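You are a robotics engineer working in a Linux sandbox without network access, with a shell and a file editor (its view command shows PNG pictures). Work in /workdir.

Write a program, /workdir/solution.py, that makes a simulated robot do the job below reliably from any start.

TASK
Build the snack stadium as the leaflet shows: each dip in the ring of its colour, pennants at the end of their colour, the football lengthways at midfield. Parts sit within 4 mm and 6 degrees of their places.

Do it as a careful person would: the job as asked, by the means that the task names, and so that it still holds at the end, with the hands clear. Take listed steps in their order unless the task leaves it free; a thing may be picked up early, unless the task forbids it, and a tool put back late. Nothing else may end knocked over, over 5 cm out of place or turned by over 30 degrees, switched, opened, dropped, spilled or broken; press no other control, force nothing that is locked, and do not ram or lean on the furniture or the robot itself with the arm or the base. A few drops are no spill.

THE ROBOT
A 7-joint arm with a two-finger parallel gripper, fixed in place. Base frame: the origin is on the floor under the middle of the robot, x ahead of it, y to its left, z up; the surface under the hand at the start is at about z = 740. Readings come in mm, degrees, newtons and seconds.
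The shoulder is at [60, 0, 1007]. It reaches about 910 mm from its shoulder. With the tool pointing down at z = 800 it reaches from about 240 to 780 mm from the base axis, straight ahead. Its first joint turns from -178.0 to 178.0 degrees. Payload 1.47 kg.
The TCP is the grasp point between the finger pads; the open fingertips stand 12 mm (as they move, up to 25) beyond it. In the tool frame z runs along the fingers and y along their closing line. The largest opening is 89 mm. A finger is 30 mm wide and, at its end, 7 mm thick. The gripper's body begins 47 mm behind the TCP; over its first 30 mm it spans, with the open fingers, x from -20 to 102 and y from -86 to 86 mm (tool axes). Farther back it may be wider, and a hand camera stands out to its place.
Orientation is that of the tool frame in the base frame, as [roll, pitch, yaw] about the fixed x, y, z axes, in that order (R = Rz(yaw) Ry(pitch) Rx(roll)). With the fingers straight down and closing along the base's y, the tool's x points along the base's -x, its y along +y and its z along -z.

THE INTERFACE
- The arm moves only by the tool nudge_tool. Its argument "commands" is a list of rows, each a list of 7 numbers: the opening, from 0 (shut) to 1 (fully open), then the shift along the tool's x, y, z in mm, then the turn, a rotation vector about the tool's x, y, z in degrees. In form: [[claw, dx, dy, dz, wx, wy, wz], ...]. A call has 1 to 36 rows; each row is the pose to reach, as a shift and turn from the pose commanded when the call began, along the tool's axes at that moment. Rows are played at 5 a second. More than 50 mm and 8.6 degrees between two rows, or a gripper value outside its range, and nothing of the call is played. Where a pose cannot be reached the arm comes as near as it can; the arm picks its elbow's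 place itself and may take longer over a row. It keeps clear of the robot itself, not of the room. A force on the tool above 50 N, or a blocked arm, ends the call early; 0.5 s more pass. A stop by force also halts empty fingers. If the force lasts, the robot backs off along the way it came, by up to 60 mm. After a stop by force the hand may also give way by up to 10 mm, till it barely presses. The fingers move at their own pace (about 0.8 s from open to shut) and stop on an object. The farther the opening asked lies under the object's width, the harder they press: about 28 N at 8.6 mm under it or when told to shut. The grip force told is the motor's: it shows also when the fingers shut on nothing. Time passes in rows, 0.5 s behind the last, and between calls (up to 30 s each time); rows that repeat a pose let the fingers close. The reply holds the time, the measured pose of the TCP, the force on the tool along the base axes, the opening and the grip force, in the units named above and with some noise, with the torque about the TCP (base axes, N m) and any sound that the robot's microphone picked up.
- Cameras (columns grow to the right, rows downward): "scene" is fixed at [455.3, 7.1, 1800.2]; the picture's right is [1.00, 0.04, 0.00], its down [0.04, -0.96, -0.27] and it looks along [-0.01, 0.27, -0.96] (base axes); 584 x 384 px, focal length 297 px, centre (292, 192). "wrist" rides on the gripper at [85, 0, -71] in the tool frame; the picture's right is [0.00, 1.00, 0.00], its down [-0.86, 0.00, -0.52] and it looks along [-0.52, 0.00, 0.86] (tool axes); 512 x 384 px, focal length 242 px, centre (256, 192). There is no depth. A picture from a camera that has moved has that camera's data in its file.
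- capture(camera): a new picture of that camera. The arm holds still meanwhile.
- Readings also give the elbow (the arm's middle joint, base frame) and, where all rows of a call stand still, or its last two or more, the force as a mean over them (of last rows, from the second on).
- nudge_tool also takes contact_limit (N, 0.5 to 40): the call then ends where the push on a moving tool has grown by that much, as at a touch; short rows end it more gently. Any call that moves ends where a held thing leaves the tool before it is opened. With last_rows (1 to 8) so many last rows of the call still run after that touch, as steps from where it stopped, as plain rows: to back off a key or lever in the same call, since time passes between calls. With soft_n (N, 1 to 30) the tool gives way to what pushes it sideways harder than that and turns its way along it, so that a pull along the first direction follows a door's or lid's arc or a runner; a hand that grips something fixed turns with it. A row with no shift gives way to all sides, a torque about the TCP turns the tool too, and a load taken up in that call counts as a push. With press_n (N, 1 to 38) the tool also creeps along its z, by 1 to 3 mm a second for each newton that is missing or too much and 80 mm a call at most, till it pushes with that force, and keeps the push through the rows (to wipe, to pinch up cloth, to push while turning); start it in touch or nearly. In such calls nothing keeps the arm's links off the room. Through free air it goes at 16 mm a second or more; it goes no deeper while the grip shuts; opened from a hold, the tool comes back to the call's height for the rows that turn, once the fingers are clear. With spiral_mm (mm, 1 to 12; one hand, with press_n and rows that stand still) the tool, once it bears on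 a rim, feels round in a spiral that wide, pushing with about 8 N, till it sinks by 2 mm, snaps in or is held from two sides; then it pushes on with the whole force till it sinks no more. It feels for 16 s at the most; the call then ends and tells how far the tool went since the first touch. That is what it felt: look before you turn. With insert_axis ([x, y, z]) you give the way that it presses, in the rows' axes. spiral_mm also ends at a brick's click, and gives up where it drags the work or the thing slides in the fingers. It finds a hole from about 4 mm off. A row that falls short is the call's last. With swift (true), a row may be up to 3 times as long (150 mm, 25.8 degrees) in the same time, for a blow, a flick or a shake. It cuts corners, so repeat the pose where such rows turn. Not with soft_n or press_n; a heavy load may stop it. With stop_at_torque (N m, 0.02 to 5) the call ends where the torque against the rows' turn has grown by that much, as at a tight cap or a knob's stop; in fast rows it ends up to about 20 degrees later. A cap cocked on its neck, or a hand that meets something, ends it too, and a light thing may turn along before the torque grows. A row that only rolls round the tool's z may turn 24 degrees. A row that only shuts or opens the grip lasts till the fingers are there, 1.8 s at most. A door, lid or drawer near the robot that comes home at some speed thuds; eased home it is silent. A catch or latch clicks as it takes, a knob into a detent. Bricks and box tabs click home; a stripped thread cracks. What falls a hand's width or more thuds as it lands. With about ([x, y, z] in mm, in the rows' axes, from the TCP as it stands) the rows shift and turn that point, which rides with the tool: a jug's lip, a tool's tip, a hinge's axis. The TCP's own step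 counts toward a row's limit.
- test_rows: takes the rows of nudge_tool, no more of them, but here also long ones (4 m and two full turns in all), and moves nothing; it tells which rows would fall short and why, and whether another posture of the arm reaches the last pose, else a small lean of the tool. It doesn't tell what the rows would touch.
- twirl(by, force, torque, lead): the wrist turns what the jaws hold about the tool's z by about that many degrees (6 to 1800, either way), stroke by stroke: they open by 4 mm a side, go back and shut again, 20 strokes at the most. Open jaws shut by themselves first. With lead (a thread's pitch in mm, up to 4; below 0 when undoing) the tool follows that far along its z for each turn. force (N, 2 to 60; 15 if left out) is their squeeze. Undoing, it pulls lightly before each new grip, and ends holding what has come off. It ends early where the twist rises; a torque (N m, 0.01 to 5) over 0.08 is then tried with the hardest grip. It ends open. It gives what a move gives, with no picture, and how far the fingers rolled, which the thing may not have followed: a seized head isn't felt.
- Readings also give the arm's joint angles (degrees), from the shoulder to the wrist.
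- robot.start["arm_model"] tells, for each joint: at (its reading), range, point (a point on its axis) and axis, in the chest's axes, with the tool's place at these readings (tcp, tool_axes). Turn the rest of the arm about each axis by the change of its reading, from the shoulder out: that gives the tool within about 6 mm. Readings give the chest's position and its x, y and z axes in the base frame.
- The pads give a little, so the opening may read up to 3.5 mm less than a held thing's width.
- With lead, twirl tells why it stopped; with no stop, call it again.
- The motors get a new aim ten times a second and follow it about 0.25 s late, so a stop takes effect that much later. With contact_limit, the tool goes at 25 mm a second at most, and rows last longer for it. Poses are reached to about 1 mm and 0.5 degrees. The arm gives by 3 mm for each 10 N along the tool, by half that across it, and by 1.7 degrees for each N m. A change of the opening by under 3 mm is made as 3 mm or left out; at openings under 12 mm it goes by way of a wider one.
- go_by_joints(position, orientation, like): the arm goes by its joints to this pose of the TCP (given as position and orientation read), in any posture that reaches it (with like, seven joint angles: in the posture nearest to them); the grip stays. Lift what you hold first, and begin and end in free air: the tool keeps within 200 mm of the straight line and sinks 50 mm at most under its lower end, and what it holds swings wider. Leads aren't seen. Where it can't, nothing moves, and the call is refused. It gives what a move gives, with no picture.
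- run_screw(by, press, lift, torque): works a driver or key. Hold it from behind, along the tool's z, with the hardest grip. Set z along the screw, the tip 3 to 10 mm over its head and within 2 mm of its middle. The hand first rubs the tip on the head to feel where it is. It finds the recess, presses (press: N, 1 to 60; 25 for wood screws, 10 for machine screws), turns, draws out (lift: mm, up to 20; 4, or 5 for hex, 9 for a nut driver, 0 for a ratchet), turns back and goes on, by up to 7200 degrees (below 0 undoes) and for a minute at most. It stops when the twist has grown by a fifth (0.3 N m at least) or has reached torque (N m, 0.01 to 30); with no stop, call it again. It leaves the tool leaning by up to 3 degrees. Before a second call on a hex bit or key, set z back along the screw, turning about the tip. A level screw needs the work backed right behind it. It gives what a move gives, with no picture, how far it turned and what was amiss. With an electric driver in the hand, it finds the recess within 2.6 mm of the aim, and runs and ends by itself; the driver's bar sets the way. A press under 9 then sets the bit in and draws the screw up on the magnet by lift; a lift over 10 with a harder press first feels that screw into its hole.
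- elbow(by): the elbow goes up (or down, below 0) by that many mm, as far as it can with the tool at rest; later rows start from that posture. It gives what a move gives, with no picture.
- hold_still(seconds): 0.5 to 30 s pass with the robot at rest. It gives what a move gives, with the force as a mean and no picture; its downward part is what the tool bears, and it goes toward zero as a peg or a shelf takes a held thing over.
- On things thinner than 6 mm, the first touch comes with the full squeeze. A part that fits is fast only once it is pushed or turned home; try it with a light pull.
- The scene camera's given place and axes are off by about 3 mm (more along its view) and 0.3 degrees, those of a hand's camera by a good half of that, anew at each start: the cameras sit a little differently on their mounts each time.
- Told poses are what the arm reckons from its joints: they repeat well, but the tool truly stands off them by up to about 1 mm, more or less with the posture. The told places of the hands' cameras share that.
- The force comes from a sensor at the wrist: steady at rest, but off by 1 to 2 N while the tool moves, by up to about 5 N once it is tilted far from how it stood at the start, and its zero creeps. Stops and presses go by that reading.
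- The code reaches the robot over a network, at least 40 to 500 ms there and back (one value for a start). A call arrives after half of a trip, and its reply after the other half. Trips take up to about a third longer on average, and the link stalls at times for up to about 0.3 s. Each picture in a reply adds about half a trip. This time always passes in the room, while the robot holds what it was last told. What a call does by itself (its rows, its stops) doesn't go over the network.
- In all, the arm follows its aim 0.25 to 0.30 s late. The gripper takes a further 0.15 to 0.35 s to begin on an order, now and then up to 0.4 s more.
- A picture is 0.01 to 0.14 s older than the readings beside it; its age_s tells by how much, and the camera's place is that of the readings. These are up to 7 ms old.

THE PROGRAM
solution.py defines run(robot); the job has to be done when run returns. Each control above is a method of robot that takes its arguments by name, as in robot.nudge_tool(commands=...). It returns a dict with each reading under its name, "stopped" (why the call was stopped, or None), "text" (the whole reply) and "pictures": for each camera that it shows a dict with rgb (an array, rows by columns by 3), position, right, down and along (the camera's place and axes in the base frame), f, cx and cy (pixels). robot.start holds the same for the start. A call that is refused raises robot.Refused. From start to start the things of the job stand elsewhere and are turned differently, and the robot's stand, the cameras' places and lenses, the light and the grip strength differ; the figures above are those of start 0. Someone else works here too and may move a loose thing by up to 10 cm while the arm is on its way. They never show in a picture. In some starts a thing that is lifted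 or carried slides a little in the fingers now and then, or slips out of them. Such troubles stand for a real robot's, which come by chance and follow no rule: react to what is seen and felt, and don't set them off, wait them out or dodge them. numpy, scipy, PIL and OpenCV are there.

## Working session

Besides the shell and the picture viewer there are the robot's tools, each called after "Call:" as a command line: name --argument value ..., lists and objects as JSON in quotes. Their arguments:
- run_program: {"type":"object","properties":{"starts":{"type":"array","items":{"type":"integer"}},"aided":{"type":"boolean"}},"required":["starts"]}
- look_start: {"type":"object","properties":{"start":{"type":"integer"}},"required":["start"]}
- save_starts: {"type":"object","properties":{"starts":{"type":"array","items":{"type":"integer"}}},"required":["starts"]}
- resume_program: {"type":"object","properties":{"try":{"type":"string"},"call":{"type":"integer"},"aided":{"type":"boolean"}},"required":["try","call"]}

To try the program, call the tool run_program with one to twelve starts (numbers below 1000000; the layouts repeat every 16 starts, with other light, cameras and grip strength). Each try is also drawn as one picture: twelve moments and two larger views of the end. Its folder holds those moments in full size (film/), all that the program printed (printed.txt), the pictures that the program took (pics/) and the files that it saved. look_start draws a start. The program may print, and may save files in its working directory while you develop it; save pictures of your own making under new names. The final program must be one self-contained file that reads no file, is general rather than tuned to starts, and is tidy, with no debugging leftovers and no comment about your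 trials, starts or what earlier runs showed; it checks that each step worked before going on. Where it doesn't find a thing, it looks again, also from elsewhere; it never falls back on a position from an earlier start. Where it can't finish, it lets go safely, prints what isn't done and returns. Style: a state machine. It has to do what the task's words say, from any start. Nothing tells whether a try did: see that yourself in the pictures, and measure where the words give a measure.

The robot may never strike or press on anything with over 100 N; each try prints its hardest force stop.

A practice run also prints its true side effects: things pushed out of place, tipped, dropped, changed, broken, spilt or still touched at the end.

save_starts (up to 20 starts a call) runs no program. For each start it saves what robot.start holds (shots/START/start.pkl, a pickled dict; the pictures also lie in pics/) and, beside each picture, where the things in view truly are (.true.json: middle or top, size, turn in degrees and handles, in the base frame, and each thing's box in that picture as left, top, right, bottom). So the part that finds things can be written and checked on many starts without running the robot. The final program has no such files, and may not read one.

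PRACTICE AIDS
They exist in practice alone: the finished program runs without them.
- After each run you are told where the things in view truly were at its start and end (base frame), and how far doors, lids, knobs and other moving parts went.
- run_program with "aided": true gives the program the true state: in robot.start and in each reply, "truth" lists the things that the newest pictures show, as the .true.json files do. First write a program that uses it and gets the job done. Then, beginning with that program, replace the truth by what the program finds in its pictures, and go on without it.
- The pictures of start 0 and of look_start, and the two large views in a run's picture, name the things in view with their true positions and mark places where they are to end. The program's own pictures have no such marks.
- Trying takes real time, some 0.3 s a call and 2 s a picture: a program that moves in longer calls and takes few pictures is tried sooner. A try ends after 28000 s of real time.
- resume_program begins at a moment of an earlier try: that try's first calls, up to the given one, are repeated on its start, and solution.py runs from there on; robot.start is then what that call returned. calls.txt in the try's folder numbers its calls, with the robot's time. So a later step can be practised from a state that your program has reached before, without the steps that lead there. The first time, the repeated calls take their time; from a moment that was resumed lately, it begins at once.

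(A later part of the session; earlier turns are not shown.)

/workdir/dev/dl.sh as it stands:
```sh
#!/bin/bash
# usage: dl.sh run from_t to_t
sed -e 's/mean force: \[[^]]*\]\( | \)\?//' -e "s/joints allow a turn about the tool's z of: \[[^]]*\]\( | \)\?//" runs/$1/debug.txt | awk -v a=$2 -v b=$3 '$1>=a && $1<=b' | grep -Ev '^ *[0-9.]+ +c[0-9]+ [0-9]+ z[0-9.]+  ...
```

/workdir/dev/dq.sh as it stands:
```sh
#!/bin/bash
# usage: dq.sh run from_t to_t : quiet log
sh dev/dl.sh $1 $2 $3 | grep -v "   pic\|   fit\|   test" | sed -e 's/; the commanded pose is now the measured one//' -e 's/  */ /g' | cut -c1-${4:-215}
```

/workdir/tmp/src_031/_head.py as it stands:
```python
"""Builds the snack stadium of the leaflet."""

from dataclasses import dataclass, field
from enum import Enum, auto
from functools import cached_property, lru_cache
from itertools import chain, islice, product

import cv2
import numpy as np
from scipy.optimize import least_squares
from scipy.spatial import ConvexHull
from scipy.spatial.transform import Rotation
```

```bash
cd /workdir; sh dev/dq.sh 039_start17 1235 1440 250 | head -50
```

```text
1254.7 !! Interrupted in APPROACH: the wrist would hang too low
1254.7 RECOVER call 570
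1257.6 CHOOSE call 572 [107 30 9 137 84 -94 78]
1257.6 UNWIND call 572 [107 30 9 137 84 -94 78]
1261.5 c573 36 z1081.3 F[-0.4, -1.9, -1.4] M[0.16, -0.16, 0.18] w26.2 g0 out of reach, approached as far as the arm can: row 11 (row 11: the arm would meet the robot's body; short by 1.0 mm and 3.0 degrees)
1265.8 CHOOSE call 574 [ 76 -15 4 114 1 81 -1]
1265.8 the short wall at (150, 0) on the board cost 26.6 grip 0.2 pick 1.3 place 1.1 open 78/78 at [ 2.67 -9.98 29. ] w 58 REST [249. 411. 830.] u[-0.73 0.68 0. ] back 0 0 pick [ 70. 473. 840. 85. -1. 15.] place [ 69. 46
1265.8 APPROACH call 575
1283.5 GRASP call 583
1285.9 c584 4 z840.2 F[-0.8, 0.3, -0.6] M[-0.06, -0.14, 0.01] w62.4 g0 
1288.3 c585 8 co2.5 z834.8 F[-0.7, 0.4, -0.6] M[-0.06, -0.13, 0.01] w62.4 g0 
1289.7 c586 3 z836.8 F[-0.8, 0.4, -0.5] M[-0.06, -0.13, 0.0] w62.4 g0 
1291.6 c587 4 z836.9 F[-0.7, 0.3, -0.1] M[-0.04, -0.12, 0.0] w57.9 g28 
1293.7 c588 5 co5 z866.9 F[-0.7, 0.3, -0.8] M[-0.05, -0.1, -0.01] w57.9 g28 
1293.7 CARRY call 588
1300.3 SET_DOWN call 589
1300.3 held s0.86 n203 [ 0.11 -0.06 1.07 -0.02 0.13 -0.14] SLID [-0.07 1.12 0.03 0.01 -0.15 -0.16]
1303.4 c591 8 co4 [ -0. -35.04 -0.06 -0.01 -0.28 -0.2 ] F[-0.06 1.3 0.35] M[-0.06 -0.02 0.04] w57.9 g28 
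1303.4 held s0.86 n202 [-0.07 0.2 -0.14 -0.02 -0.12 -0.16] SLID [ 0.03 -0.16 -0.21 0. -0.16 0.12]
1306.2 c593 7 co4 [-0.31 -9.61 0.11 -0.01 -0.44 -0.08] F[0.1 1.1 0.77] M[-0.1 -0.04 0.05] w57.9 g28 
1308.4 c594 8 co2.5 [ 0.37 0.64 0.2 -0.11 -0.47 0.02] F[0.1 0.1 0.77] M[-0.12 -0.03 0.07] w57.9 g28 stopped in row 7: TOUCH
1310.4 c595 4 z837.3 F[-0.2, 0.5, -0.6] M[-0.09, -0.02, 0.02] w77.4 g0 
1312.9 c596 9 z882.7 F[-0.4, 0.6, -1.0] M[-0.12, -0.02, 0.03] w77.4 g0 
1312.9 CHOOSE call 596 [ 75 15 -9 110 8 69 15]
1312.9 EXAMINE call 596
1342.5 hunt short wall 25 pics 5 [227.7 430.6 831.5] u[-0.73 0.68 -0.05] marks [ 3.12 -3.09] cpu 6 [([227.0, 430.0, 830.0], 90)]
1342.5 CHOOSE call 612 [142 -10 -61 111 -14 74 -83]
1342.5 UNWIND call 612 [142 -10 -61 111 -14 74 -83]
1356.5 CHOOSE call 614 [ 76 -15 -1 114 0 81 0]
1356.5 the short wall at (150, 0) on the board cost 24.0 grip 7.9 pick 14.2 place 1.9 open 26/20 at [-47.07 -0. 54.88] w 6 back 48 0 pick [ 74. 430. 830. -1. -92. 2.] place [ 33. 518. 806. 14. 0. -25.] cpu 5.2
1356.5 APPROACH call 615
1385.8 GRASP call 626
1388.3 c627 4 z830.1 F[-0.9, 0.1, -0.5] M[-0.04, -0.04, 0.03] w6.1 g27 
1390.3 c628 5 co5 z860.5 F[-1.0, 0.2, -1.3] M[-0.06, -0.09, 0.03] w6.1 g27 
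1390.3 CARRY call 628
1397.8 ALIGN call 629
1397.8 held s0.83 n88 [-0.13 0.17 0.27 -0.01 -0.08 0.05] 
1401.1 held s0.84 n88 [-0.13 0.23 0.27 -0. -0.09 0.02] 
1401.1 INSERT call 633
1403.3 c634 5 [-1.24 -0.11 98.23 -0.12 3.89 0. ] F[-0.85 0.03 -1.4 ] M[ 0.01 -0.14 0.01] w6.1 g27 
1409.7 c635 28 co7 [-2.16 -0.13 75.56 -0.2 4.39 -0.34] F[-0.78 -0.05 -1.5 ] M[ 0.03 -0.14 0.03] w6.1 g28 
1416.7 c636 31 co7 [ 1.49 -0.52 68.84 -0.21 0.29 0.16] F[-0.78 -0.05 -1.4 ] M[ 0.02 -0.15 0.01] w6.1 g27 
1423.3 c637 29 co7 [-0.03 0.09 61.01 0.06 0.09 0.19] F[-0.31 -0.56 -1.4 ] M[ 0.04 -0.13 0. ] w6.1 g27 
1429.8 c638 29 pr6.6so1.8 [ 0.58 0.05 -0.47 -0.03 -0.31 0.25] F[-0.41 -0.11 6.8 ] M[ 0.04 -0.19 0.08] w6.1 g27 
1432.2 c639 8 pr1.6so1.8 [ 0.08 0.17 -0.22 0.15 -0.61 0.23] F[ 1.72 -1.41 -0.3 ] M[ 0.01 -0.07 0.04] w6.1 g27 
1432.2 RELEASE call 639 [ 34 16 2 135 50 6 -60]
1434.3 c640 4 z805.5 F[-0.3, -0.4, -1.1] M[0.11, -0.08, 0.0] w19.8 g0 
1437.3 c641 11 z869.5 F[-0.1, -0.7, -0.9] M[0.13, -0.04, 0.03] w19.8 g0 
1437.3 VERIFY call 641
1437.3 placed short wall [-0.18 0.51 -0.03 -0. -0.01 0.26] OK
```

```bash
cd /workdir && ls && cp -r src tmp/src_039 && wc -l src/*.py && cat src/_head.py src/a_geometry.py src/b_shapes.py
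```

```text
dev
pics
runs
shots
solution.py
src
start0
tmp
    13 src/_head.py
    74 src/a_geometry.py
   329 src/b_shapes.py
   288 src/c_vision.py
   135 src/d_parts.py
   111 src/e_hunt.py
   211 src/e_world.py
   158 src/f_arm.py
   161 src/g_plan.py
   620 src/h_job.py
  2100 total
"""Builds the snack stadium of the leaflet."""

from contextlib import suppress
from dataclasses import dataclass, field
from enum import Enum, auto
from functools import cached_property, lru_cache
from itertools import chain, islice, product

import cv2
import numpy as np
from scipy.optimize import least_squares
from scipy.spatial import ConvexHull
from scipy.spatial.transform import Rotation
# ---------------------------------------------------------------- geometry

UP = np.array([0.0, 0.0, 1.0])
inv = np.linalg.inv
norm = np.linalg.norm


def pose(position=(0, 0, 0), rotation=np.eye(3)):
    T = np.eye(4)
    T[:3, :3], T[:3, 3] = rotation, position
    return T


def shift(x, y, z):
    return pose((x, y, z))


def turn(axis, degrees):
    return pose(rotation=Rotation.from_euler(axis, degrees, degrees=True).as_matrix())


def flat(x, y, z, yaw):
    return shift(x, y, z) @ turn("z", yaw)


def raised(T, mm):
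    return shift(0, 0, mm) @ T


def twist(step):
    """The pose of six numbers: a shift in mm and a rotation vector in degrees."""
    return pose(step[:3], Rotation.from_rotvec(step[3:], degrees=True).as_matrix())


def twists(steps):
    poses = np.tile(np.eye(4), (len(steps), 1, 1))
    poses[:, :3, :3], poses[:, :3, 3] = Rotation.from_rotvec(steps[:, 3:], degrees=True).as_matrix(), steps[:, :3]
    return poses


def untwist(T):
    return np.r_[T[:3, 3], Rotation.from_matrix(T[:3, :3]).as_rotvec(degrees=True)]


def apply(T, points):
    return np.asarray(points, float) @ T[:3, :3].T + T[:3, 3]


def unit(v):
    return v / np.maximum(norm(v, axis=-1, keepdims=True), 1e-9)


def wrap(degrees):
    return (degrees + 180) % 360 - 180


def bearing(v):
    return np.degrees(np.arctan2(v[1], v[0]))


def swing(a, b):
    """The smallest turn that takes direction a to direction b."""
    axis = np.cross(a, b)
    return twist(np.r_[0, 0, 0, unit(axis) * np.degrees(np.arctan2(norm(axis), a @ b))])


def about(point, T):
    return shift(*point) @ T @ shift(*-np.asarray(point, float))


def gap(A, B):
    """Distance in mm and angle in degrees between two poses."""
    step = untwist(inv(A) @ B)
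    return norm(step[:3]), norm(step[3:])
# ---------------------------------------------------------------- shapes

def rectangle(hx, hy, z, x=0, y=0):
    return np.array([(x + a * hx, y + b * hy, z) for a, b in ((1, 1), (-1, 1), (-1, -1), (1, -1))], float)


def circle(r, z, x=0, y=0, n=16):
    a = np.arange(n) * 2 * np.pi / n
    return np.c_[x + r * np.cos(a), y + r * np.sin(a), np.full(n, z)]


def lattice(*axes):
    return np.stack(np.meshgrid(*axes, indexing="ij"), -1).reshape(-1, len(axes)).astype(float)


def span(low, high, step):
    return np.linspace(low, high, int(np.ceil((high - low) / step)) + 1)


class Shape:
    """A rigid thing in its own frame: edges to look for, convex solids, and spots of known paint."""

    def __init__(self, spacing=2.5, **coats):
        """Coats name the paints of its surface, each with the height where it begins."""
        self.spacing, self.coats = spacing, coats
        self.points = self.directions = self.corners = np.zeros((0, 3))
        self.lathes, self.fillings, self.solids, self.spots, self.marks = [], [], [], [], []

    def edges(self, points, directions):
        self.points = np.r_[self.points, points]
        self.directions = np.r_[self.directions, unit(np.broadcast_to(directions, points.shape))]

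    def line(self, a, b):
        length = norm(b - a)
        rim = min(2.0, 0.3 * length)
        self.edges(a + unit(b - a) * span(rim, length - rim, self.spacing)[:, None], b - a)

    def loop(self, corners):
        for a, b in zip(corners, np.roll(corners, -1, 0)):
            self.line(a, b)

    def ring(self, r, z, x=0, y=0):
        points = circle(r, z, x, y, max(12, int(6.3 * r / self.spacing)))
        self.edges(points, np.cross(UP, points - (x, y, z)))

    def solid(self, *corners):
        corners = np.concatenate(corners)
        self.solids.append((corners, np.unique(ConvexHull(corners).equations.round(4), axis=0)))
        self.corners = np.r_[self.corners, corners]

    def cage(self, a, b):
        self.loop(a)
        self.loop(b)
        for p, q in zip(a, b):
            self.line(p, q)

    def box(self, hx, hy, z0, z1, x=0, y=0, edges=True):
        ends = rectangle(hx, hy, z0, x, y), rectangle(hx, hy, z1, x, y)
        self.solid(*ends)
        if edges:
            self.cage(*ends)

    def lathe(self, radii, heights, frame=np.eye(4)):
        """A convex body of revolution about the frame's z; its edges depend on the viewpoint."""
        z = span(heights[0], heights[-1], self.spacing)
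        r = np.interp(z, heights, radii)
        self.lathes.append((frame, (r[1:] + r[:-1]) / 2, (z[1:] + z[:-1]) / 2, np.diff(r) / np.diff(z)))
        self.solid(*(apply(frame, circle(0.97 * a, b, n=12)) for a, b in list(zip(radii, heights))))

    def filling(self, r, z, brim):
        """The edge of what fills a cup, which shows only against the far wall."""
        self.fillings.append((circle(r, z, n=int(6.3 * r / self.spacing)), r, brim))

    def paint(self, name, xs, ys, zs, weight=1.0):
        """Spots that show this paint, or with a negative weight spots that must not."""
        self.spots.append((name, lattice(xs, ys, zs), weight))

    def mark(self, normal, light, dark, hue=(0.3, 0.4, 0.3)):
        """Spots on one face that are light and dark in this hue; they tell apart poses with the same outline."""
        self.marks.append((np.array(normal, float), hue, light, dark))

    @cached_property
    def middle(self):
        return shift(0, 0, self.corners[:, 2].max() / 2)

    @cached_property
    def skin(self):
        """Points all over the solids' faces."""
        points = []
        for corners, _ in self.solids:
            for a, b, c in corners[ConvexHull(corners).simplices]:
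                n = int(max(norm(b - a), norm(c - a), norm(c - b)) / 6) + 1
                u, v = lattice(range(n + 1), range(n + 1)).T / n
                points.append((a + np.outer(u, b - a) + np.outer(v, c - a))[u + v < 1.001])
        points = np.concatenate(points)
        return points[np.unique(np.round(points / 3), axis=0, return_index=True)[1]]

    @cached_property
    def rests(self):
        """The turns in which it can lie on a level top, and how likely each is."""
        hull, centre = ConvexHull(self.corners), self.skin.mean(0)
        planes, face = np.unique(hull.equations.round(2), axis=0, return_inverse=True)
        a, b, c = self.corners[hull.simplices].transpose(1, 0, 2)
        normals = unit(planes[:, :3])
        feet = centre + normals * ((self.corners - centre) @ normals.T).max(0)[:, None]
        stable = (feet @ hull.equations[:, :3].T + hull.equations[:, 3]).max(1) < 0.5
        weights = np.sqrt(np.bincount(face.ravel(), norm(np.cross(b - a, c - a), axis=1)))[stable]
        return np.array([swing(normal + 1e-6, -UP) for normal in normals[stable]]), weights / weights.sum()

    def unlike(self, A, B):
        """How far the thing sticks out of itself between two poses, or its ends are apart."""
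        step = inv(A) @ B
        return max(-self.depth(apply(step, self.corners)).min(), norm(step[:3, 2] - UP) * self.middle[2, 3])

    def depth(self, points):
        """How deep each point lies inside the solids; below 0 outside."""
        return np.max([-(points @ planes[:, :3].T + planes[:, 3]).max(1) for _, planes in self.solids], 0)

    def outline(self, eye):
        """Edge points and their directions for an eye given in the thing's frame."""
        points, directions = [self.points], [self.directions]
        for frame, r, z, slope in self.lathes:
            e = apply(inv(frame), eye)
            cosine = (r + slope * (e[2] - z)) / max(np.hypot(e[0], e[1]), 1e-6)
            keep = abs(cosine) < 1
            for side in (1, -1):
                a = np.arctan2(e[1], e[0]) + side * np.arccos(cosine[keep])
                p = np.c_[r[keep] * np.cos(a), r[keep] * np.sin(a), z[keep]]
                points.append(apply(frame, p))
                directions.append(unit(np.cross(np.c_[np.cos(a), np.sin(a), -slope[keep]], e - p)) @ frame[:3, :3].T)
        for edge, r, brim in self.fillings:
            seen = edge + (eye - edge) * (brim - edge[0, 2]) / max(eye[2] - edge[0, 2], 10)
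            keep = norm(seen[:, :2], axis=1) < r
            points.append(seen[keep])
            directions.append(unit(np.cross(UP, edge[keep])))
        return np.concatenate(points), np.concatenate(directions)


DECK = 12.0
RINGS = {"red": (-62, 74), "green": (62, 74), "yellow": (-62, -74), "white": (62, -74)}
CORNERS = [(-150, 110), (150, 110), (150, -110), (-150, -110)]
GOAL_PEGS = [(-113, 0), (113, 0)]
TOWER_HEIGHT, WALL_HEIGHT, FOOTBALL_AXIS = 75.0, 58.0, 17.9


def board_shape():
    s = Shape(4)
    s.box(169.4, 129.5, 0, DECK - 0.3, edges=False)
    s.loop(rectangle(169.4, 129.5, DECK - 0.3))
    s.loop(rectangle(132.5, 39.4, DECK + 0.55))
    for colour, (x, y) in RINGS.items():
        s.solid(circle(27.5, DECK, x, y), circle(27.5, DECK + 6, x, y))
        s.paint(colour, span(x - 12, x + 12, 8), span(y - 12, y + 12, 8), [DECK], 0.5)
    for places, half, top, height in ((CORNERS, 6.05, 4.25, 30.3), (GOAL_PEGS, 5.05, 3.2, 12.4)):
        for x, y in places:
            foot, neck, head = (rectangle(w, w, DECK + z, x, y) for w, z in ((half, 0), (half, height - 3.2), (top, height)))
            s.solid(foot, neck, head)
            s.cage(foot, neck)
    s.paint("grass", span(-83, 83, 18.5), span(-30, 30, 10), [DECK])
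    s.paint("blue", [-125, -100], span(-30, 30, 6), [DECK])
    s.paint("orange", [125, 100], span(-30, 30, 6), [DECK])
    s.paint("wood", span(-120, 120, 10), [-116, 116], [DECK])
    return s


def dip_shape(colour):
    s = Shape(slate=0, **{colour: 35})
    s.lathe([22.2, 23.6], [2, 30])
    s.solid(circle(24.6, 31), circle(24.6, 35.4))
    s.ring(21.25, 0.8)
    s.ring(25, 35.5)
    s.ring(22.65, 35.5)
    s.filling(22.35, 32.9, 35.5)
    s.paint(colour, span(-12, 12, 4), span(-12, 12, 4), [35.5])
    return s


def goal_shape():
    s = Shape(lemon=0)
    s.box(13.9, 13.9, 0, 17)
    s.box(4.4, 4.4, 17, 60)
    s.box(5.9, 31.9, 60, 70)
    for y in (-29.25, 29.25):
        s.lathe([2.9, 2.9], [70, 103.2], shift(0, y, 0))
        s.ring(2.9, 103.2, 0, y)
    s.paint("lemon", [-3, 0, 3], span(-28, 28, 3), [70])
    s.paint("lemon", [-11, 11], span(-11, 11, 3), [17], 0.5)
    return s


def football_shape():
    s = Shape(brown=0)
    t = np.sin(np.linspace(-1.4, 1.4, 11))
    s.lathe(21.7 * (1 - abs(t) ** 2.23) ** 0.73, 35.45 * t, shift(0, 0, FOOTBALL_AXIS) @ turn("y", 90))
    s.paint("brown", span(-16, 16, 4), [-14, -11, 11, 14], [30], 0.6)
    s.paint("brown", [-27, -24, 24, 27], [-3, 0, 3], [28], 0.4)
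    s.mark(UP, lattice(span(-10, 10, 2), [0], [39]), lattice(span(-10, 10, 4), [-11, 11], [36]))
    return s


def tower_shape():
    def section(half, slot, z):
        side = [(half, -half, z), (half, -slot, z), (11, -slot, z), (11, slot, z), (half, slot, z)]
        return np.concatenate([apply(turn("z", a), side) for a in (0, 90, 180, 270)])

    s = Shape(slate=0)
    s.loop(section(17.35, 3.5, 0))
    s.loop(section(17.95, 3.5, TOWER_HEIGHT))
    for foot, top in zip(section(17.7, 3.9, 0), section(17.7, 3.9, TOWER_HEIGHT)):
        s.line(foot, top)
    s.ring(6.3, TOWER_HEIGHT)
    s.loop(rectangle(6.5, 6.5, 0))
    s.box(10.95, 10.95, 0.3, TOWER_HEIGHT, edges=False)
    for x, y in lattice([-10.63, 10.63], [-10.63, 10.63]):
        s.box(6.67, 6.67, 0.3, TOWER_HEIGHT, x, y, edges=False)
    s.paint("slate", [-15, -11, -8, 8, 11, 15], [-15, -11, -8, 8, 11, 15], [TOWER_HEIGHT])
    s.mark(-UP, circle(7.6, 0, n=4), rectangle(5.4, 5.4, 0))
    s.mark(UP, rectangle(5.4, 5.4, TOWER_HEIGHT), circle(5.6, TOWER_HEIGHT, n=4))
    return s


def wall_shape(half):
    s = Shape(grass=0, crowd=9, black=51, wood=57)
    s.box(half, 3, 0.3, WALL_HEIGHT - 0.3)
    s.paint("wood", span(3 - half, half - 3, 2), [0], [WALL_HEIGHT])
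    s.paint("wood", np.r_[span(-half - 20, -half - 3, 2), span(half + 3, half + 20, 2)], [0], [WALL_HEIGHT], -0.5)
    for side in (1, -1):
        s.mark((0, side, 0), *(lattice(span(-90, 90, 10), [3 * side], [z]) for z in (5, 53)), hue=(-1, 2, -1))
    return s


def scoreboard_shape():
    s = Shape(black=0)
    section = np.array([(0, 10.7, 0), (0, 10.7, 54), (0, -10.7, 54), (0, -10.7, 0),
                        (0, -3.6, 0), (0, -3.6, 13.6), (0, 3.6, 13.6), (0, 3.6, 0)])
    s.cage(section - (44.6, 0, 0), section + (44.6, 0, 0))
    s.box(44.6, 10.7, 13.6, 54, edges=False)
    for y in (-7.15, 7.15):
        s.box(44.6, 3.55, 0, 13.6, 0, y, edges=False)
    s.paint("black", span(-40, 40, 4), span(-7, 7, 3.5), [54])
    for side in (1, -1):
        s.mark((0, side, 0), *(lattice(span(-38, 38, 2), [10.7 * side], [z]) for z in (45, 9)))
    return s


def pennant_shape(colour):
    """The flag points along x."""
    s = Shape(2, wood=0, **{colour: 55})
    s.lathe([5.85, 5.85], [1, 54.6])
    s.lathe([6.05, 6.05], [54.6, 86.9])
    for r, z in ((5.85, 0.5), (6.05, 54.6), (6.05, 86.9), (4.2, 89.6)):
        s.ring(r, z)
    s.solid(circle(5.8, 86.9, n=8), circle(4.2, 89.6, n=8))
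    flag = np.array([(6, 0, 56.3), (48.8, 0, 70.2), (6, 0, 84.7)])
    s.solid(flag + (0, 1, 0), flag - (0, 1, 0))
    for y in (-1, 1):
        s.line(flag[0] + (0, y, 0), flag[1] + (0, y, 0))
        s.line(flag[1] + (0, y, 0), flag[2] + (0, y, 0))
    s.paint("wood", [-2, 0, 2], [-2, 0, 2], [89])
    s.paint(colour, span(8, 40, 2), [0], [70])
    s.paint(colour, span(8, 20, 2), [0], [64], 0.5)
    s.paint(colour, span(8, 20, 2), [0], [77], 0.5)
    return s


def holder_shape():
    s = Shape(4)
    s.box(82, 22, 0, 28)
    s.paint("wood", span(-76, 76, 6), [-16, -10, 10, 16], [28])
    s.paint("wood", span(-76, 76, 6), [-34, 34], [28], -0.3)
    s.paint("wood", [-94, 94], span(-16, 16, 4), [28], -0.3)
    return s


def rack_bay_shape():
    """The stretch of the rack that bears one wall."""
    s = Shape()
    s.box(80, 20, 0, 7.5)
    for x, y in lattice([-70, 70], [-8, 8]):
        s.box(7, 3.7, 7.5, 24, x, y)
    return s


def leaflet_shape():
    s = Shape(8)
    sheet = apply(turn("x", 60), rectangle(210, 148.5, 0, 0, 148.5))
    s.loop(sheet)
    s.solid(sheet, sheet[:2] * (1, 1, 0))
    for up in span(15, 280, 45):
        s.paint("paper", span(-195, 195, 15), [up * 0.5], [up * 0.866])
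    for up in span(15, 280, 90):
        s.paint("paper", [-235, 235], [up * 0.5], [up * 0.866], -0.5)
    s.paint("paper", span(-195, 195, 15), [-15], [0], -2)
    return s


WRIST = np.concatenate([circle(r, z, n=60) for r, z in ((100, -207), (124, -247), (100, -290))])


def fingertip(opening):
    """How far the fingertips stand beyond the TCP."""
    return np.sqrt(3025 - (opening / 2 - 9) ** 2) - 29.9


def fingers_shape(opening):
    """Fingers and their links in the tool frame."""
    s = Shape(5)
    tip, pad = fingertip(opening), opening / 2
    elbow = np.interp(opening, [12, 89], [58, 86]), np.interp(opening, [12, 50, 89], [-42, -50, -68])
    for side in (1, -1):
        def level(half, y0, y1, z):
            return rectangle(half, (y1 - y0) / 2, z, 0, side * (y0 + y1) / 2)
        s.solid(level(15, pad, pad + 7, tip), level(15, pad, pad + 7, tip - 13))
        s.solid(level(15, pad, pad + 13, tip - 13), level(15, pad, pad + 13, tip - 40))
        s.solid(level(15, pad + 2, pad + 13, tip - 40), level(15, pad + 2, pad + 33, tip - 58), level(15, pad + 2, pad + 33, tip - 68))
        s.solid(level(8, pad + 20, pad + 33, tip - 56), level(8, 30, elbow[0], elbow[1] + 4), level(8, 30, elbow[0], elbow[1] - 15))
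    return s


@lru_cache(None)
def hand_shape(opening):
    """Fingers, body, wrist and camera in the tool frame."""
    s = fingers_shape(opening)
    s.box(21, 50, -78, -47, edges=False)
    s.box(47, 50, -150, -78, -9, edges=False)
    s.box(48, 48, -200, -150, edges=False)
    s.box(17, 14, -98, -65, 91, edges=False)
    s.skin = np.r_[s.skin, WRIST]
    return s
```

```bash
cd /workdir && cat src/c_vision.py src/d_parts.py
```

```text
# ---------------------------------------------------------------- vision

PAINTS = {"red": (138, 52, 44), "green": (122, 141, 62), "yellow": (193, 150, 43), "white": (208, 202, 191),
          "grass": (57, 116, 61), "blue": (50, 78, 147), "orange": (205, 101, 41), "wood": (193, 166, 121),
          "brown": (100, 58, 38), "slate": (87, 89, 89), "black": (57, 55, 54), "paper": (172, 170, 158),
          "crowd": (150, 147, 145), "lemon": (193, 150, 28)}
QUARTER = np.array([[0, 1], [-1, 0]])


def tint(rgb):
    """Two ratios of colour, which light and shade hardly change, and the brightness."""
    r, g, b = np.log(np.moveaxis(np.asarray(rgb, np.float32), -1, 0).clip(0) + 15)
    return r - g, b - g, (r + g + b) / 3


def likeness(tints, paint):
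    red, blue, light = tint(PAINTS[paint])
    widths = 0.07 + 0.2 * abs(red), 0.07 + 0.3 * abs(blue), 0.45
    return np.exp(-0.5 * sum(((a - b) / w) ** 2 for a, b, w in zip(tints, (red, blue, light), widths)))


def told_camera(shot):
    return pose(shot["position"], Rotation.from_matrix(np.c_[shot["right"], shot["down"], shot["along"]]).as_matrix())


class Picture:
    """A picture of the wrist camera, with where camera and hand were."""

    def __init__(self, shot, camera, tool, opening):
        self.camera, self.tool = camera, tool
        self.lens = np.array([[shot["f"], 0, shot["cx"] - 0.5], [0, shot["f"], shot["cy"] - 0.5], [0, 0, 1]])
        self.image = cv2.GaussianBlur(np.asarray(shot["rgb"], np.float32), (0, 0), 0.6)
        self.fingers = [(fingers_shape(round(opening)), tool)]
        self.clear = np.zeros(self.image.shape[:2], np.float32)
        self.clear[2:366, 2:-2] = 1
        for corners, _ in self.fingers[0][0].solids:
            cv2.fillConvexPoly(self.clear, cv2.convexHull(self.project(apply(tool, corners)).round().astype(np.int32)), 0)
        self.clear = cv2.erode(self.clear, np.ones((5, 5)))

    @property
    def eye(self):
        return self.camera[:3, 3]

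    @cached_property
    def tints(self):
        return tint(self.image)

    def project(self, points):
        q = apply(inv(self.camera), points) @ self.lens.T
        return q[..., :2] / np.maximum(q[..., 2:], 1.0)

    def inside(self, uv):
        return (uv > 4).all(-1) & (uv[..., 0] < self.image.shape[1] - 5) & (uv[..., 1] < 364)

    def plan_view(self, source, corner, cell, size, z):
        """Source, laid onto a level grid at height z; columns run along x and rows along y."""
        grid = np.array([[cell, 0, corner[0]], [0, cell, corner[1]], [0, 0, z], [0, 0, 1]])
        return cv2.warpPerspective(source, self.lens @ inv(self.camera)[:3] @ grid, tuple(size),
                                   flags=cv2.INTER_LINEAR | cv2.WARP_INVERSE_MAP)


def sample(image, uv):
    uv = uv.astype(np.float32)
    return cv2.remap(image, uv[..., 0], uv[..., 1], cv2.INTER_CUBIC, borderMode=cv2.BORDER_REPLICATE)


def hidden(points, eye, bodies, margin):
    """Which points lie behind the solids of the bodies, each grown by margin."""
    result = np.zeros(len(points), bool)
    for shape, at in bodies:
        p, e = apply(inv(at), points), apply(inv(at), eye)
        low, high = shape.corners.min(0), shape.corners.max(0)
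        middle = (low + high) / 2 - e
        near = np.flatnonzero(norm(np.cross(unit(p - e), middle), axis=1) < norm(high - low) / 2 + 3)
        for _, planes in shape.solids if len(near) else ():
            a = p[near] @ planes[:, :3].T + planes[:, 3] - margin
            b = e @ planes[:, :3].T + planes[:, 3] - margin
            t = a / np.where(a == b, 1e-9, a - b)
            result[near] |= np.where(a > b, t, 0).max(1).clip(0) < np.where(a <= b, t, 1).min(1).clip(None, 1)
    return result


def visible_edges(shape, at, picture, others):
    """The thing's edge points that the picture can show: in space, in the picture, and their normals there."""
    points, directions = shape.outline(apply(inv(at), picture.eye))
    points, directions = apply(at, points), directions @ at[:3, :3].T
    uv = picture.project(points)
    along = picture.project(points + 0.1 * directions) - uv
    keep = picture.inside(uv) & (norm(along, axis=1) * norm(points - picture.eye, axis=1) > 0.02 * picture.lens[0, 0])
    keep[keep] = ~hidden(points[keep], picture.eye, [(shape, at)], -0.2)
    keep[keep] = ~hidden(points[keep] + 3 * unit(picture.eye - points[keep]), picture.eye, others + picture.fingers, 0.7)
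    return points[keep], uv[keep], unit(along[keep]) @ QUARTER


def nearest_edges(picture, uv, normals, reach):
    """Offset along each normal to the likeliest edge within reach, and that edge's strength."""
    steps = np.arange(-reach - 1, reach + 1.01, 0.5)
    across = uv[:, None] + normals[:, None] * steps[:, None]
    along = (normals @ QUARTER)[:, None]
    profile = sum(sample(picture.image, across + k * along) for k in (-1, 0, 1)) / 3
    slope = norm(profile[:, 2:] - profile[:, :-2], axis=2)
    peaks = (slope[:, 1:-1] >= slope[:, 2:]) & (slope[:, 1:-1] > slope[:, :-2])
    rank = peaks * np.sqrt(slope[:, 1:-1]) * np.exp(-0.7 * (steps[2:-2] / reach) ** 2)
    best, rows = rank.argmax(1) + 1, np.arange(len(uv))
    a, b, c = (slope[rows, best + k] for k in (-1, 0, 1))
    return steps[best + 1] + 0.25 * (a - c) / np.minimum(a - 2 * b + c, -1e-6), b * peaks.any(1)


@lru_cache(None)
def scatter(x=0, y=0, z=0, pitch=0, yaw=0):
    """A grid of small moves that reaches this far (mm, degrees) each way."""
    steps = [span(-far, far, step) if far else [0] for far, step in ((x, 1), (y, 1), (z, 1), (0, 1), (pitch, 2), (yaw, 2))]
    return np.array([twist(step) for step in lattice(*steps)])


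def seek(shape, start, pictures, moves, others=()):
    """Of the start moved by each of the moves (base frame), the pose whose edges lie best on the pictures'."""
    scores = np.zeros(len(moves))
    for picture in pictures:
        points, _, normals = visible_edges(shape, start, picture, list(others))
        if len(points) >= 25:
            chosen = slice(None, None, len(points) // 150 + 1)
            uv = picture.project(points[chosen] @ moves[:, :3, :3].transpose(0, 2, 1) + moves[:, None, :3, 3])
            across, along = (norm(sample(picture.image, uv + d) - sample(picture.image, uv - d), axis=2)
                             for d in (normals[chosen], normals[chosen] @ QUARTER))
            scores += ((across - along).clip(0) / (across + 15)).mean(1)
    poses = moves @ start
    return poses[np.argmax(scores - 0.001 * norm(poses[:, :3, 3] - start[:3, 3], axis=1))]


@dataclass
class Fit:
    at: np.ndarray
    support: float = 0.0
    count: int = 0


def fit(shape, start, pictures, spread, others=(), frame=None, reaches=(4, 3, 2, 1.5, 1.5), prior=None):
    """Draw the thing's edges onto those in the pictures.

    Spread tells how far (mm and degrees, along and about the frame's axes) it may be from the prior pose.
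    """
    prior = start if prior is None else prior
    frame = prior if frame is None else frame
    stiffness = np.diag(1 / np.square(spread))
    result = Fit(start)
    for reach in reaches:
        rows, offsets, strengths = [], [], []
        for picture in pictures:
            points, uv, normals = visible_edges(shape, result.at, picture, list(others))
            if len(points) == 0:
                continue
            offset, strength = nearest_edges(picture, uv, normals, reach)
            pull = np.stack([((picture.project(points + 0.01 * axis) - uv) * normals).sum(1) * 100 for axis in frame[:3, :3].T], 1)
            rows.append(np.c_[pull, np.radians(np.cross(apply(inv(frame), points), pull))])
            offsets.append(offset)
            strengths.append(strength)
        if sum(map(len, rows)) < 8:
            return Fit(start)
        J, offset, strength = map(np.concatenate, (rows, offsets, strengths))
        so_far = untwist(inv(frame) @ result.at @ inv(prior) @ frame)
        trust = np.clip((strength - 2) / 12, 0, 1)
        step = np.zeros(6)
        for _ in range(6):
            weight = trust / (1 + ((offset - J @ step) / (0.3 * reach)) ** 2) ** 2 / reach ** 2 * 2
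            information = J.T @ (J * weight[:, None])
            step = np.linalg.solve(information + stiffness, J.T @ (weight * offset) - stiffness @ so_far)
        good = (abs(offset - J @ step) < 0.7) * np.clip((strength - 2) / 6, 0, 1)
        result = Fit(frame @ twist(step) @ inv(frame) @ result.at, good.mean(), len(good))
    return result


def calibrate(pictures, fits):
    """How the wrist camera sits off its told place, from views of one thing out of different directions."""
    def misfit(x):
        mount, thing = twist(x[:6]), fits[0].at @ twist(x[6:])
        terms = [x[:6] / [1.5, 1.5, 1.5, 0.15, 0.15, 0.15]]
        for picture, seen in zip(pictures, fits):
            error = untwist(inv(thing) @ picture.camera @ mount @ inv(picture.camera) @ seen.at)
            terms.append(error / [0.3, 0.3, 0.3, 0.07, 0.07, 0.05])
        return np.concatenate(terms)

    best = least_squares(misfit, np.zeros(12), loss="soft_l1", f_scale=2).x
    return twist(best[:6]), fits[0].at @ twist(best[6:])


def paint_match(shape, at, pictures, others=()):
    """How well the thing's painted spots show their paints, from 0 to 1."""
    total = weights = 0.0
    for paint, spots, weight in shape.spots:
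        points, seen = apply(at, spots), []
        for picture in pictures:
            uv = picture.project(points)
            shown = picture.inside(uv) & ~hidden(points + UP, picture.eye, list(others) + picture.fingers, 0.5)
            if shown.any():
                seen.extend(likeness(tint(sample(picture.image, uv[None, shown])), paint)[0])
        if seen:
            total, weights = total + weight * np.mean(seen), weights + max(weight, 0)
    return total / max(weights, 0.1)


def mark_match(shape, at, pictures, others):
    """Above 0 where the thing's marks show as they should, below 0 where they don't; squarer and nearer views count more."""
    total = 0.0
    for picture in pictures:
        for normal, hue, *spots in shape.marks:
            spots = [apply(at, points) for points in spots]
            sight = picture.eye - spots[0].mean(0)
            weight = (max(at[:3, :3] @ normal @ unit(sight), 0) * 250 / norm(sight)) ** 2
            shown = [points[picture.inside(picture.project(points)) & ~hidden(points + 3 * unit(sight), picture.eye, others + picture.fingers, 1)]
                     for points in spots]
            if weight > 0.02 and all(len(part) > 0.6 * len(points) for part, points in zip(shown, spots)):
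                light, dark = (np.mean(np.log(sample(picture.image, picture.project(points)[None]).clip(0) + 15) @ hue) for points in shown)
                total += weight * (light - dark - 0.05)
    return total


def edge_tensor(image):
    """Each pixel's slope of colour: its direction as a doubled angle (two maps) and its squared strength."""
    gx, gy = (cv2.Sobel(image, -1, *order, scale=0.25) for order in ((1, 0), (0, 1)))
    return np.dstack([part @ np.ones(3, np.float32) for part in (gx * gx - gy * gy, 2 * gx * gy, gx * gx + gy * gy)])


class Sweep:
    """Several pictures laid onto level grids: whatever lies at a grid's height looks the same in all of them."""

    def __init__(self, pictures, middle, half, cell):
        self.pictures, self.cell = pictures, cell
        self.corner = np.asarray(middle[:2]) - half
        self.size = np.full(2, int(2 * half / cell) + 1)
        self.levels = {}

    def cover(self, z):
        return [picture.plan_view(picture.clear, self.corner, self.cell, self.size, z) for picture in self.pictures]

    def level(self, z):
        """Edge directions as doubled angles (two maps)."""
        if z not in self.levels:
            edges, cover = np.zeros((*self.size, 2), np.float32), self.cover(z)
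            for picture, weight in zip(self.pictures, cover):
                x, y, width, height = cv2.boundingRect((weight > 0).astype(np.uint8))
                if width:
                    size, window = np.array([width, height]), np.s_[y:y + height, x:x + width]
                    fine = picture.plan_view(picture.image, self.corner + self.cell * np.array([x - 0.25, y - 0.25]), self.cell / 2, 2 * size, z)
                    tensor = cv2.GaussianBlur(cv2.resize(edge_tensor(fine), tuple(size), interpolation=cv2.INTER_AREA), (3, 3), 0.6)
                    edges[window] += tensor[..., :2] * (weight[window] / (tensor[..., 2] + 150))[..., None]
            self.levels[z] = edges / (sum(cover) + 0.2)[..., None]
        return self.levels[z]

    def painted(self, paint, z):
        cover = self.cover(z)
        views = (picture.plan_view(likeness(picture.tints, paint).astype(np.float32), self.corner, self.cell, self.size, z)
                 for picture in self.pictures)
        return sum(view * weight for view, weight in zip(views, cover)) / (sum(cover) + 0.2)

    def correlate(self, source, points, weights):
        cells = np.round(points[:, :2] / self.cell).astype(int)
        radius = abs(cells).max()
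        kernel = np.zeros((2 * radius + 1,) * 2, np.float32)
        np.add.at(kernel, (cells[:, 1] + radius, cells[:, 0] + radius), weights)
        return cv2.filter2D(source.astype(np.float32), -1, kernel, borderType=cv2.BORDER_CONSTANT)

    def candidates(self, shape, rest, period, most):
        """The likeliest poses of a thing that lies as in rest, but anywhere and turned by up to period degrees."""
        points, directions = shape.outline(apply(inv(rest), rest[:3, 3] + 1e4 * UP))
        points, directions = apply(rest, points), directions @ rest[:3, :3].T
        eyes = circle(300, rest[2, 3] + 600, n=5)
        keep = (abs(directions[:, 2]) < 0.3) & (sum(~hidden(points, eye, [(shape, rest)], -1.5) for eye in eyes) >= 4)
        points, doubled = points[keep], 2 * np.arctan2(directions[keep, 1], directions[keep, 0]) + np.pi
        heights = 3 * np.round(points[:, 2] / 3)
        levels, counts = np.unique(heights, return_counts=True)
        levels = levels[counts > 0.25 * counts.max()]
        paints = [(self.painted(paint, 3 * round(apply(rest, spots)[:, 2].mean() / 3)), apply(rest, spots), weight)
                  for paint, spots, weight in shape.spots]
        size = norm(points[:, :2], axis=1).max()
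        yaws = span(0, period, np.degrees(2.5 * self.cell / size))[:-1] if period else [0]
        best, which = np.zeros((2, *self.size), np.float32)
        for yaw in yaws:
            turned, angles = apply(turn("z", yaw), points), doubled + 2 * np.radians(yaw)
            edge = sum(self.correlate(self.level(z)[..., k], turned[heights == z], wave(angles[heights == z]) / np.isin(heights, levels).sum())
                       for z in levels for k, wave in enumerate((np.cos, np.sin)))
            colour = sum(self.correlate(source, apply(turn("z", yaw), spots), weight / len(spots)) for source, spots, weight in paints)
            score = edge.clip(0) * colour.clip(0) / sum(max(weight, 0) for *_, weight in paints)
            best, which = np.maximum(best, score), np.where(score > best, yaw, which)
        rows, columns = np.nonzero((best == cv2.dilate(best, np.ones((9, 9)))) & (best > 0.01))
        order = np.argsort(-best[rows, columns])[:most]
        return [(best[r, c], flat(*self.corner + self.cell * np.array([c, r]), 0, which[r, c]) @ rest)
                for r, c in zip(rows[order], columns[order])]
# ---------------------------------------------------------------- parts and their places

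FLIP = turn("x", 180)
PADS = (0, 0, 12)


@dataclass(eq=False)
class Grip:
    tool: np.ndarray
    width: float
    cost: float
    makeshift: bool = False


@dataclass(eq=False)
class Pinch:
    """A spot of a part that may come between the pads, however it lies. Line has its y along the closing line."""
    line: np.ndarray
    width: float
    cost: float
    skew: float = 0             # how far along the line's z the two touched spots lie off it


def grips(width, heights, tilts, yaws=(0,), xs=(0,), cost=0.0):
    """Grips from above, the preferred values first. Tilt raises the camera's side about the closing line."""
    return [Grip(turn("z", yaw) @ shift(x, 0, height) @ FLIP @ about(PADS, turn("y", tilt)), width,
                 cost + 0.7 * i + 0.6 * j + 0.3 * k + 1.5 * n)
            for i, height in enumerate(heights) for j, tilt in enumerate(tilts)
            for k, x in enumerate(xs) for n, yaw in enumerate(yaws)]


def pinches(width, lines, zs, xs=(0,), ys=(0,), cost=0.0):
    return [Pinch(shift(*point) @ line, width, cost + 0.3 * i) for line in lines for i, point in enumerate(lattice(xs, ys, zs))]


def wall_pinches():
    """By its faces, by its long edges, or across those edges at a slant."""
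    slanted = [Pinch(shift(0, 0, WALL_HEIGHT / 2) @ turn("x", 90 + side * np.degrees(roll)), WALL_HEIGHT * np.cos(roll) + 6 * np.sin(roll),
                     6 * roll, WALL_HEIGHT / 2 * np.sin(roll) - 3 * np.cos(roll)) for roll in (0.3, 0.5) for side in (1, -1)]
    return pinches(6, [ACROSS_Y], (47, 11, 53, 5)) + pinches(WALL_HEIGHT, [ACROSS_Z], [WALL_HEIGHT / 2]) + slanted


@dataclass(eq=False)
class Kind:
    name: str
    shape: Shape
    period: int                 # it looks the same after this turn; 0 for a round thing
    cell: float = 2             # the grid on which it is searched
    faint: float = 1            # the share of the usual evidence that is enough to find it
    stands: float = 0           # height of its foot over the table as it is supplied
    grips: list = field(default_factory=list)
    pinches: list = field(default_factory=list)
    rests: tuple = ()           # ways to lay it on the table, each with the regrips still needed to stand it up
    entry: float = 0            # how far over its seat it first meets what takes it
    squeeze: float = 12         # how far under its width the jaws are asked to shut
    press: float = 6            # the push that counts as a touch
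    wobble: float = 0.3         # how freely it turns about the upright between the pads
    sag: float = 15             # room to leave under it on the way, in case it slides in the fingers
    tolerance: float = 3.5      # how far off its place it may seem and still be left

    @property
    def turns(self):
        return [turn("z", angle) for angle in range(0, 360, self.period or 15)]

    @property
    def twins(self):
        """Turns that leave its outline as it is, so that only its marks tell them apart."""
        if self is FOOTBALL:
            return [about((0, 0, FOOTBALL_AXIS), turn("x", angle)) for angle in range(0, 360, 6)]
        return [np.eye(4)] + [about(self.shape.middle[:3, 3], FLIP)] * bool(self.shape.marks)


TILTS = (0, 10, 20, 28, 35, 42, -10, -20)
ACROSS_X, ACROSS_Y, ACROSS_Z = turn("z", 90), np.eye(4), turn("x", 90)
UPRIGHT = ((0, np.eye(4)),)
ON_SIDE = ((1, turn("y", 90)), (1, turn("y", -90)))
ON_FACE = ((2, turn("x", 90)), (2, turn("x", -90)))

BOARD = Kind("board", board_shape(), 360, cell=8)
LEAFLET = Kind("leaflet", leaflet_shape(), 100, cell=8, faint=0.7)          # it stands facing the robot, give or take 50 degrees
HOLDER = Kind("pennant holder", holder_shape(), 180, cell=3)
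RACK_BAY = rack_bay_shape()
DIPS = {colour: Kind(colour + " dip", dip_shape(colour), 0, entry=6, squeeze=5, press=4, sag=0,
                     grips=grips(50, (35, 39), (0, 10, 20, 30, -10)), rests=UPRIGHT + ON_SIDE,
                     pinches=pinches(49, [ACROSS_Y], (27, 22)) + pinches(35.5, [ACROSS_Z], [18], cost=2)) for colour in RINGS}
GOAL = Kind("goal post", goal_shape(), 180, entry=12.4, rests=UPRIGHT + ON_SIDE + ((1.3, turn("x", 73)),),
            grips=grips(12, (72, 78), TILTS, yaws=(90,)) + grips(64, (80, 88), TILTS, cost=5),
            pinches=pinches(9, [ACROSS_Y, ACROSS_X], (36, 30, 42)) + pinches(28, [ACROSS_Y, ACROSS_X], [12], cost=1)
            + pinches(64, [ACROSS_Y], [65], xs=(3, -3), cost=1) + pinches(12, [ACROSS_X], [65], cost=1))
FOOTBALL = Kind("football", football_shape(), 180, entry=1, squeeze=5.4, press=3, wobble=2, sag=0, tolerance=2.3,
                grips=grips(43.4, (29, 32), (0, 10, 20, 30, -10)),
                rests=[(abs(roll) / 60, turn("x", roll)) for roll in (0, 60, -60, 120, -120)],
                pinches=pinches(43.4, [turn("x", roll) for roll in range(0, 180, 10)], [FOOTBALL_AXIS]))
TOWER = Kind("tower", tower_shape(), 90, entry=30.3, grips=grips(36, (66, 73), TILTS), rests=UPRIGHT + ON_SIDE,
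             pinches=pinches(36, [ACROSS_Y], (45, 30, 58, 17)) + pinches(75, [ACROSS_Z], [37.5], cost=2))
LONG_WALL = Kind("long wall", wall_shape(137.6), 180, cell=3, stands=8, entry=TOWER_HEIGHT, sag=24, rests=ON_FACE, pinches=wall_pinches(),
                 grips=grips(6, (54, 58, 62, 66), (22, 15, 30, 5, 42, -15, -25), xs=(20, 12))
                 + grips(6, (58, 62, 66), (15, 22, 5, 30), xs=(36,), cost=3))
SHORT_WALL = Kind("short wall", wall_shape(97.6), 180, cell=3, stands=8, entry=TOWER_HEIGHT, sag=20, rests=ON_FACE, pinches=wall_pinches(),
                  grips=grips(6, (54, 58, 62, 65), (8, 15, 0, 25, 40, -15, -25), xs=(15, 20, 26, 33))
                  + grips(6, (56, 62), (35, 25, 45), xs=(-30, -42), cost=7) + grips(6, (56, 62), (-15, -25), xs=(42,), cost=7))
SCOREBOARD = Kind("scoreboard", scoreboard_shape(), 180, entry=14, tolerance=2.3, grips=grips(22, (50, 56), TILTS),
                  rests=UPRIGHT + ON_SIDE + ON_FACE,
                  pinches=pinches(22, [ACROSS_Y], (36, 24), xs=(0, 20, -20)) + pinches(54, [ACROSS_Z], [27], xs=(0, 15, -15)))
PENNANTS = {colour: Kind(colour + " pennant", pennant_shape(colour), 360, stands=6, entry=23, wobble=4,
                         grips=grips(12.2, (79, 85), TILTS, yaws=(0, 180)), rests=ON_FACE,
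                         pinches=pinches(12, [turn("z", roll) for roll in range(0, 180, 6)], (50, 44, 38, 70, 25)))
            for colour in ("blue", "orange")}
WALLS = (LONG_WALL, SHORT_WALL)


@dataclass(eq=False)
class Slot:
    step: int
    kind: Kind
    seat: np.ndarray
    attempts: int = 0

    def __str__(self):
        return "the {} at ({:.0f}, {:.0f}) on the board".format(self.kind.name, *self.seat[:2, 3])


def leaflet_steps():
    """Every part's seat on the board, whose x runs from the blue end to the orange one, in the leaflet's order."""
    slots = [Slot(2, DIPS[colour], shift(x, y, DECK + 0.5)) for colour, (x, y) in RINGS.items()]
    slots += [Slot(3, GOAL, shift(x, y, DECK + 0.5)) for x, y in GOAL_PEGS]
    slots += [Slot(4, FOOTBALL, shift(0, 0, DECK + 0.5))]
    slots += [Slot(5, TOWER, shift(x, y, DECK)) for x, y in CORNERS]
    slots += [Slot(6, LONG_WALL, shift(0, y, DECK)) for y in (110, -110)]
    slots += [Slot(6, SHORT_WALL, flat(x, 0, DECK, 90)) for x in (150, -150)]
    slots += [Slot(7, SCOREBOARD, shift(0, 110, DECK + WALL_HEIGHT - SCOREBOARD.entry))]
    for x, y in CORNERS:
        kind = PENNANTS["orange" if x > 0 else "blue"]
        slots.append(Slot(8, kind, flat(x, y, DECK + TOWER_HEIGHT - kind.entry, 0 if x > 0 else 180)))
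    return slots
```

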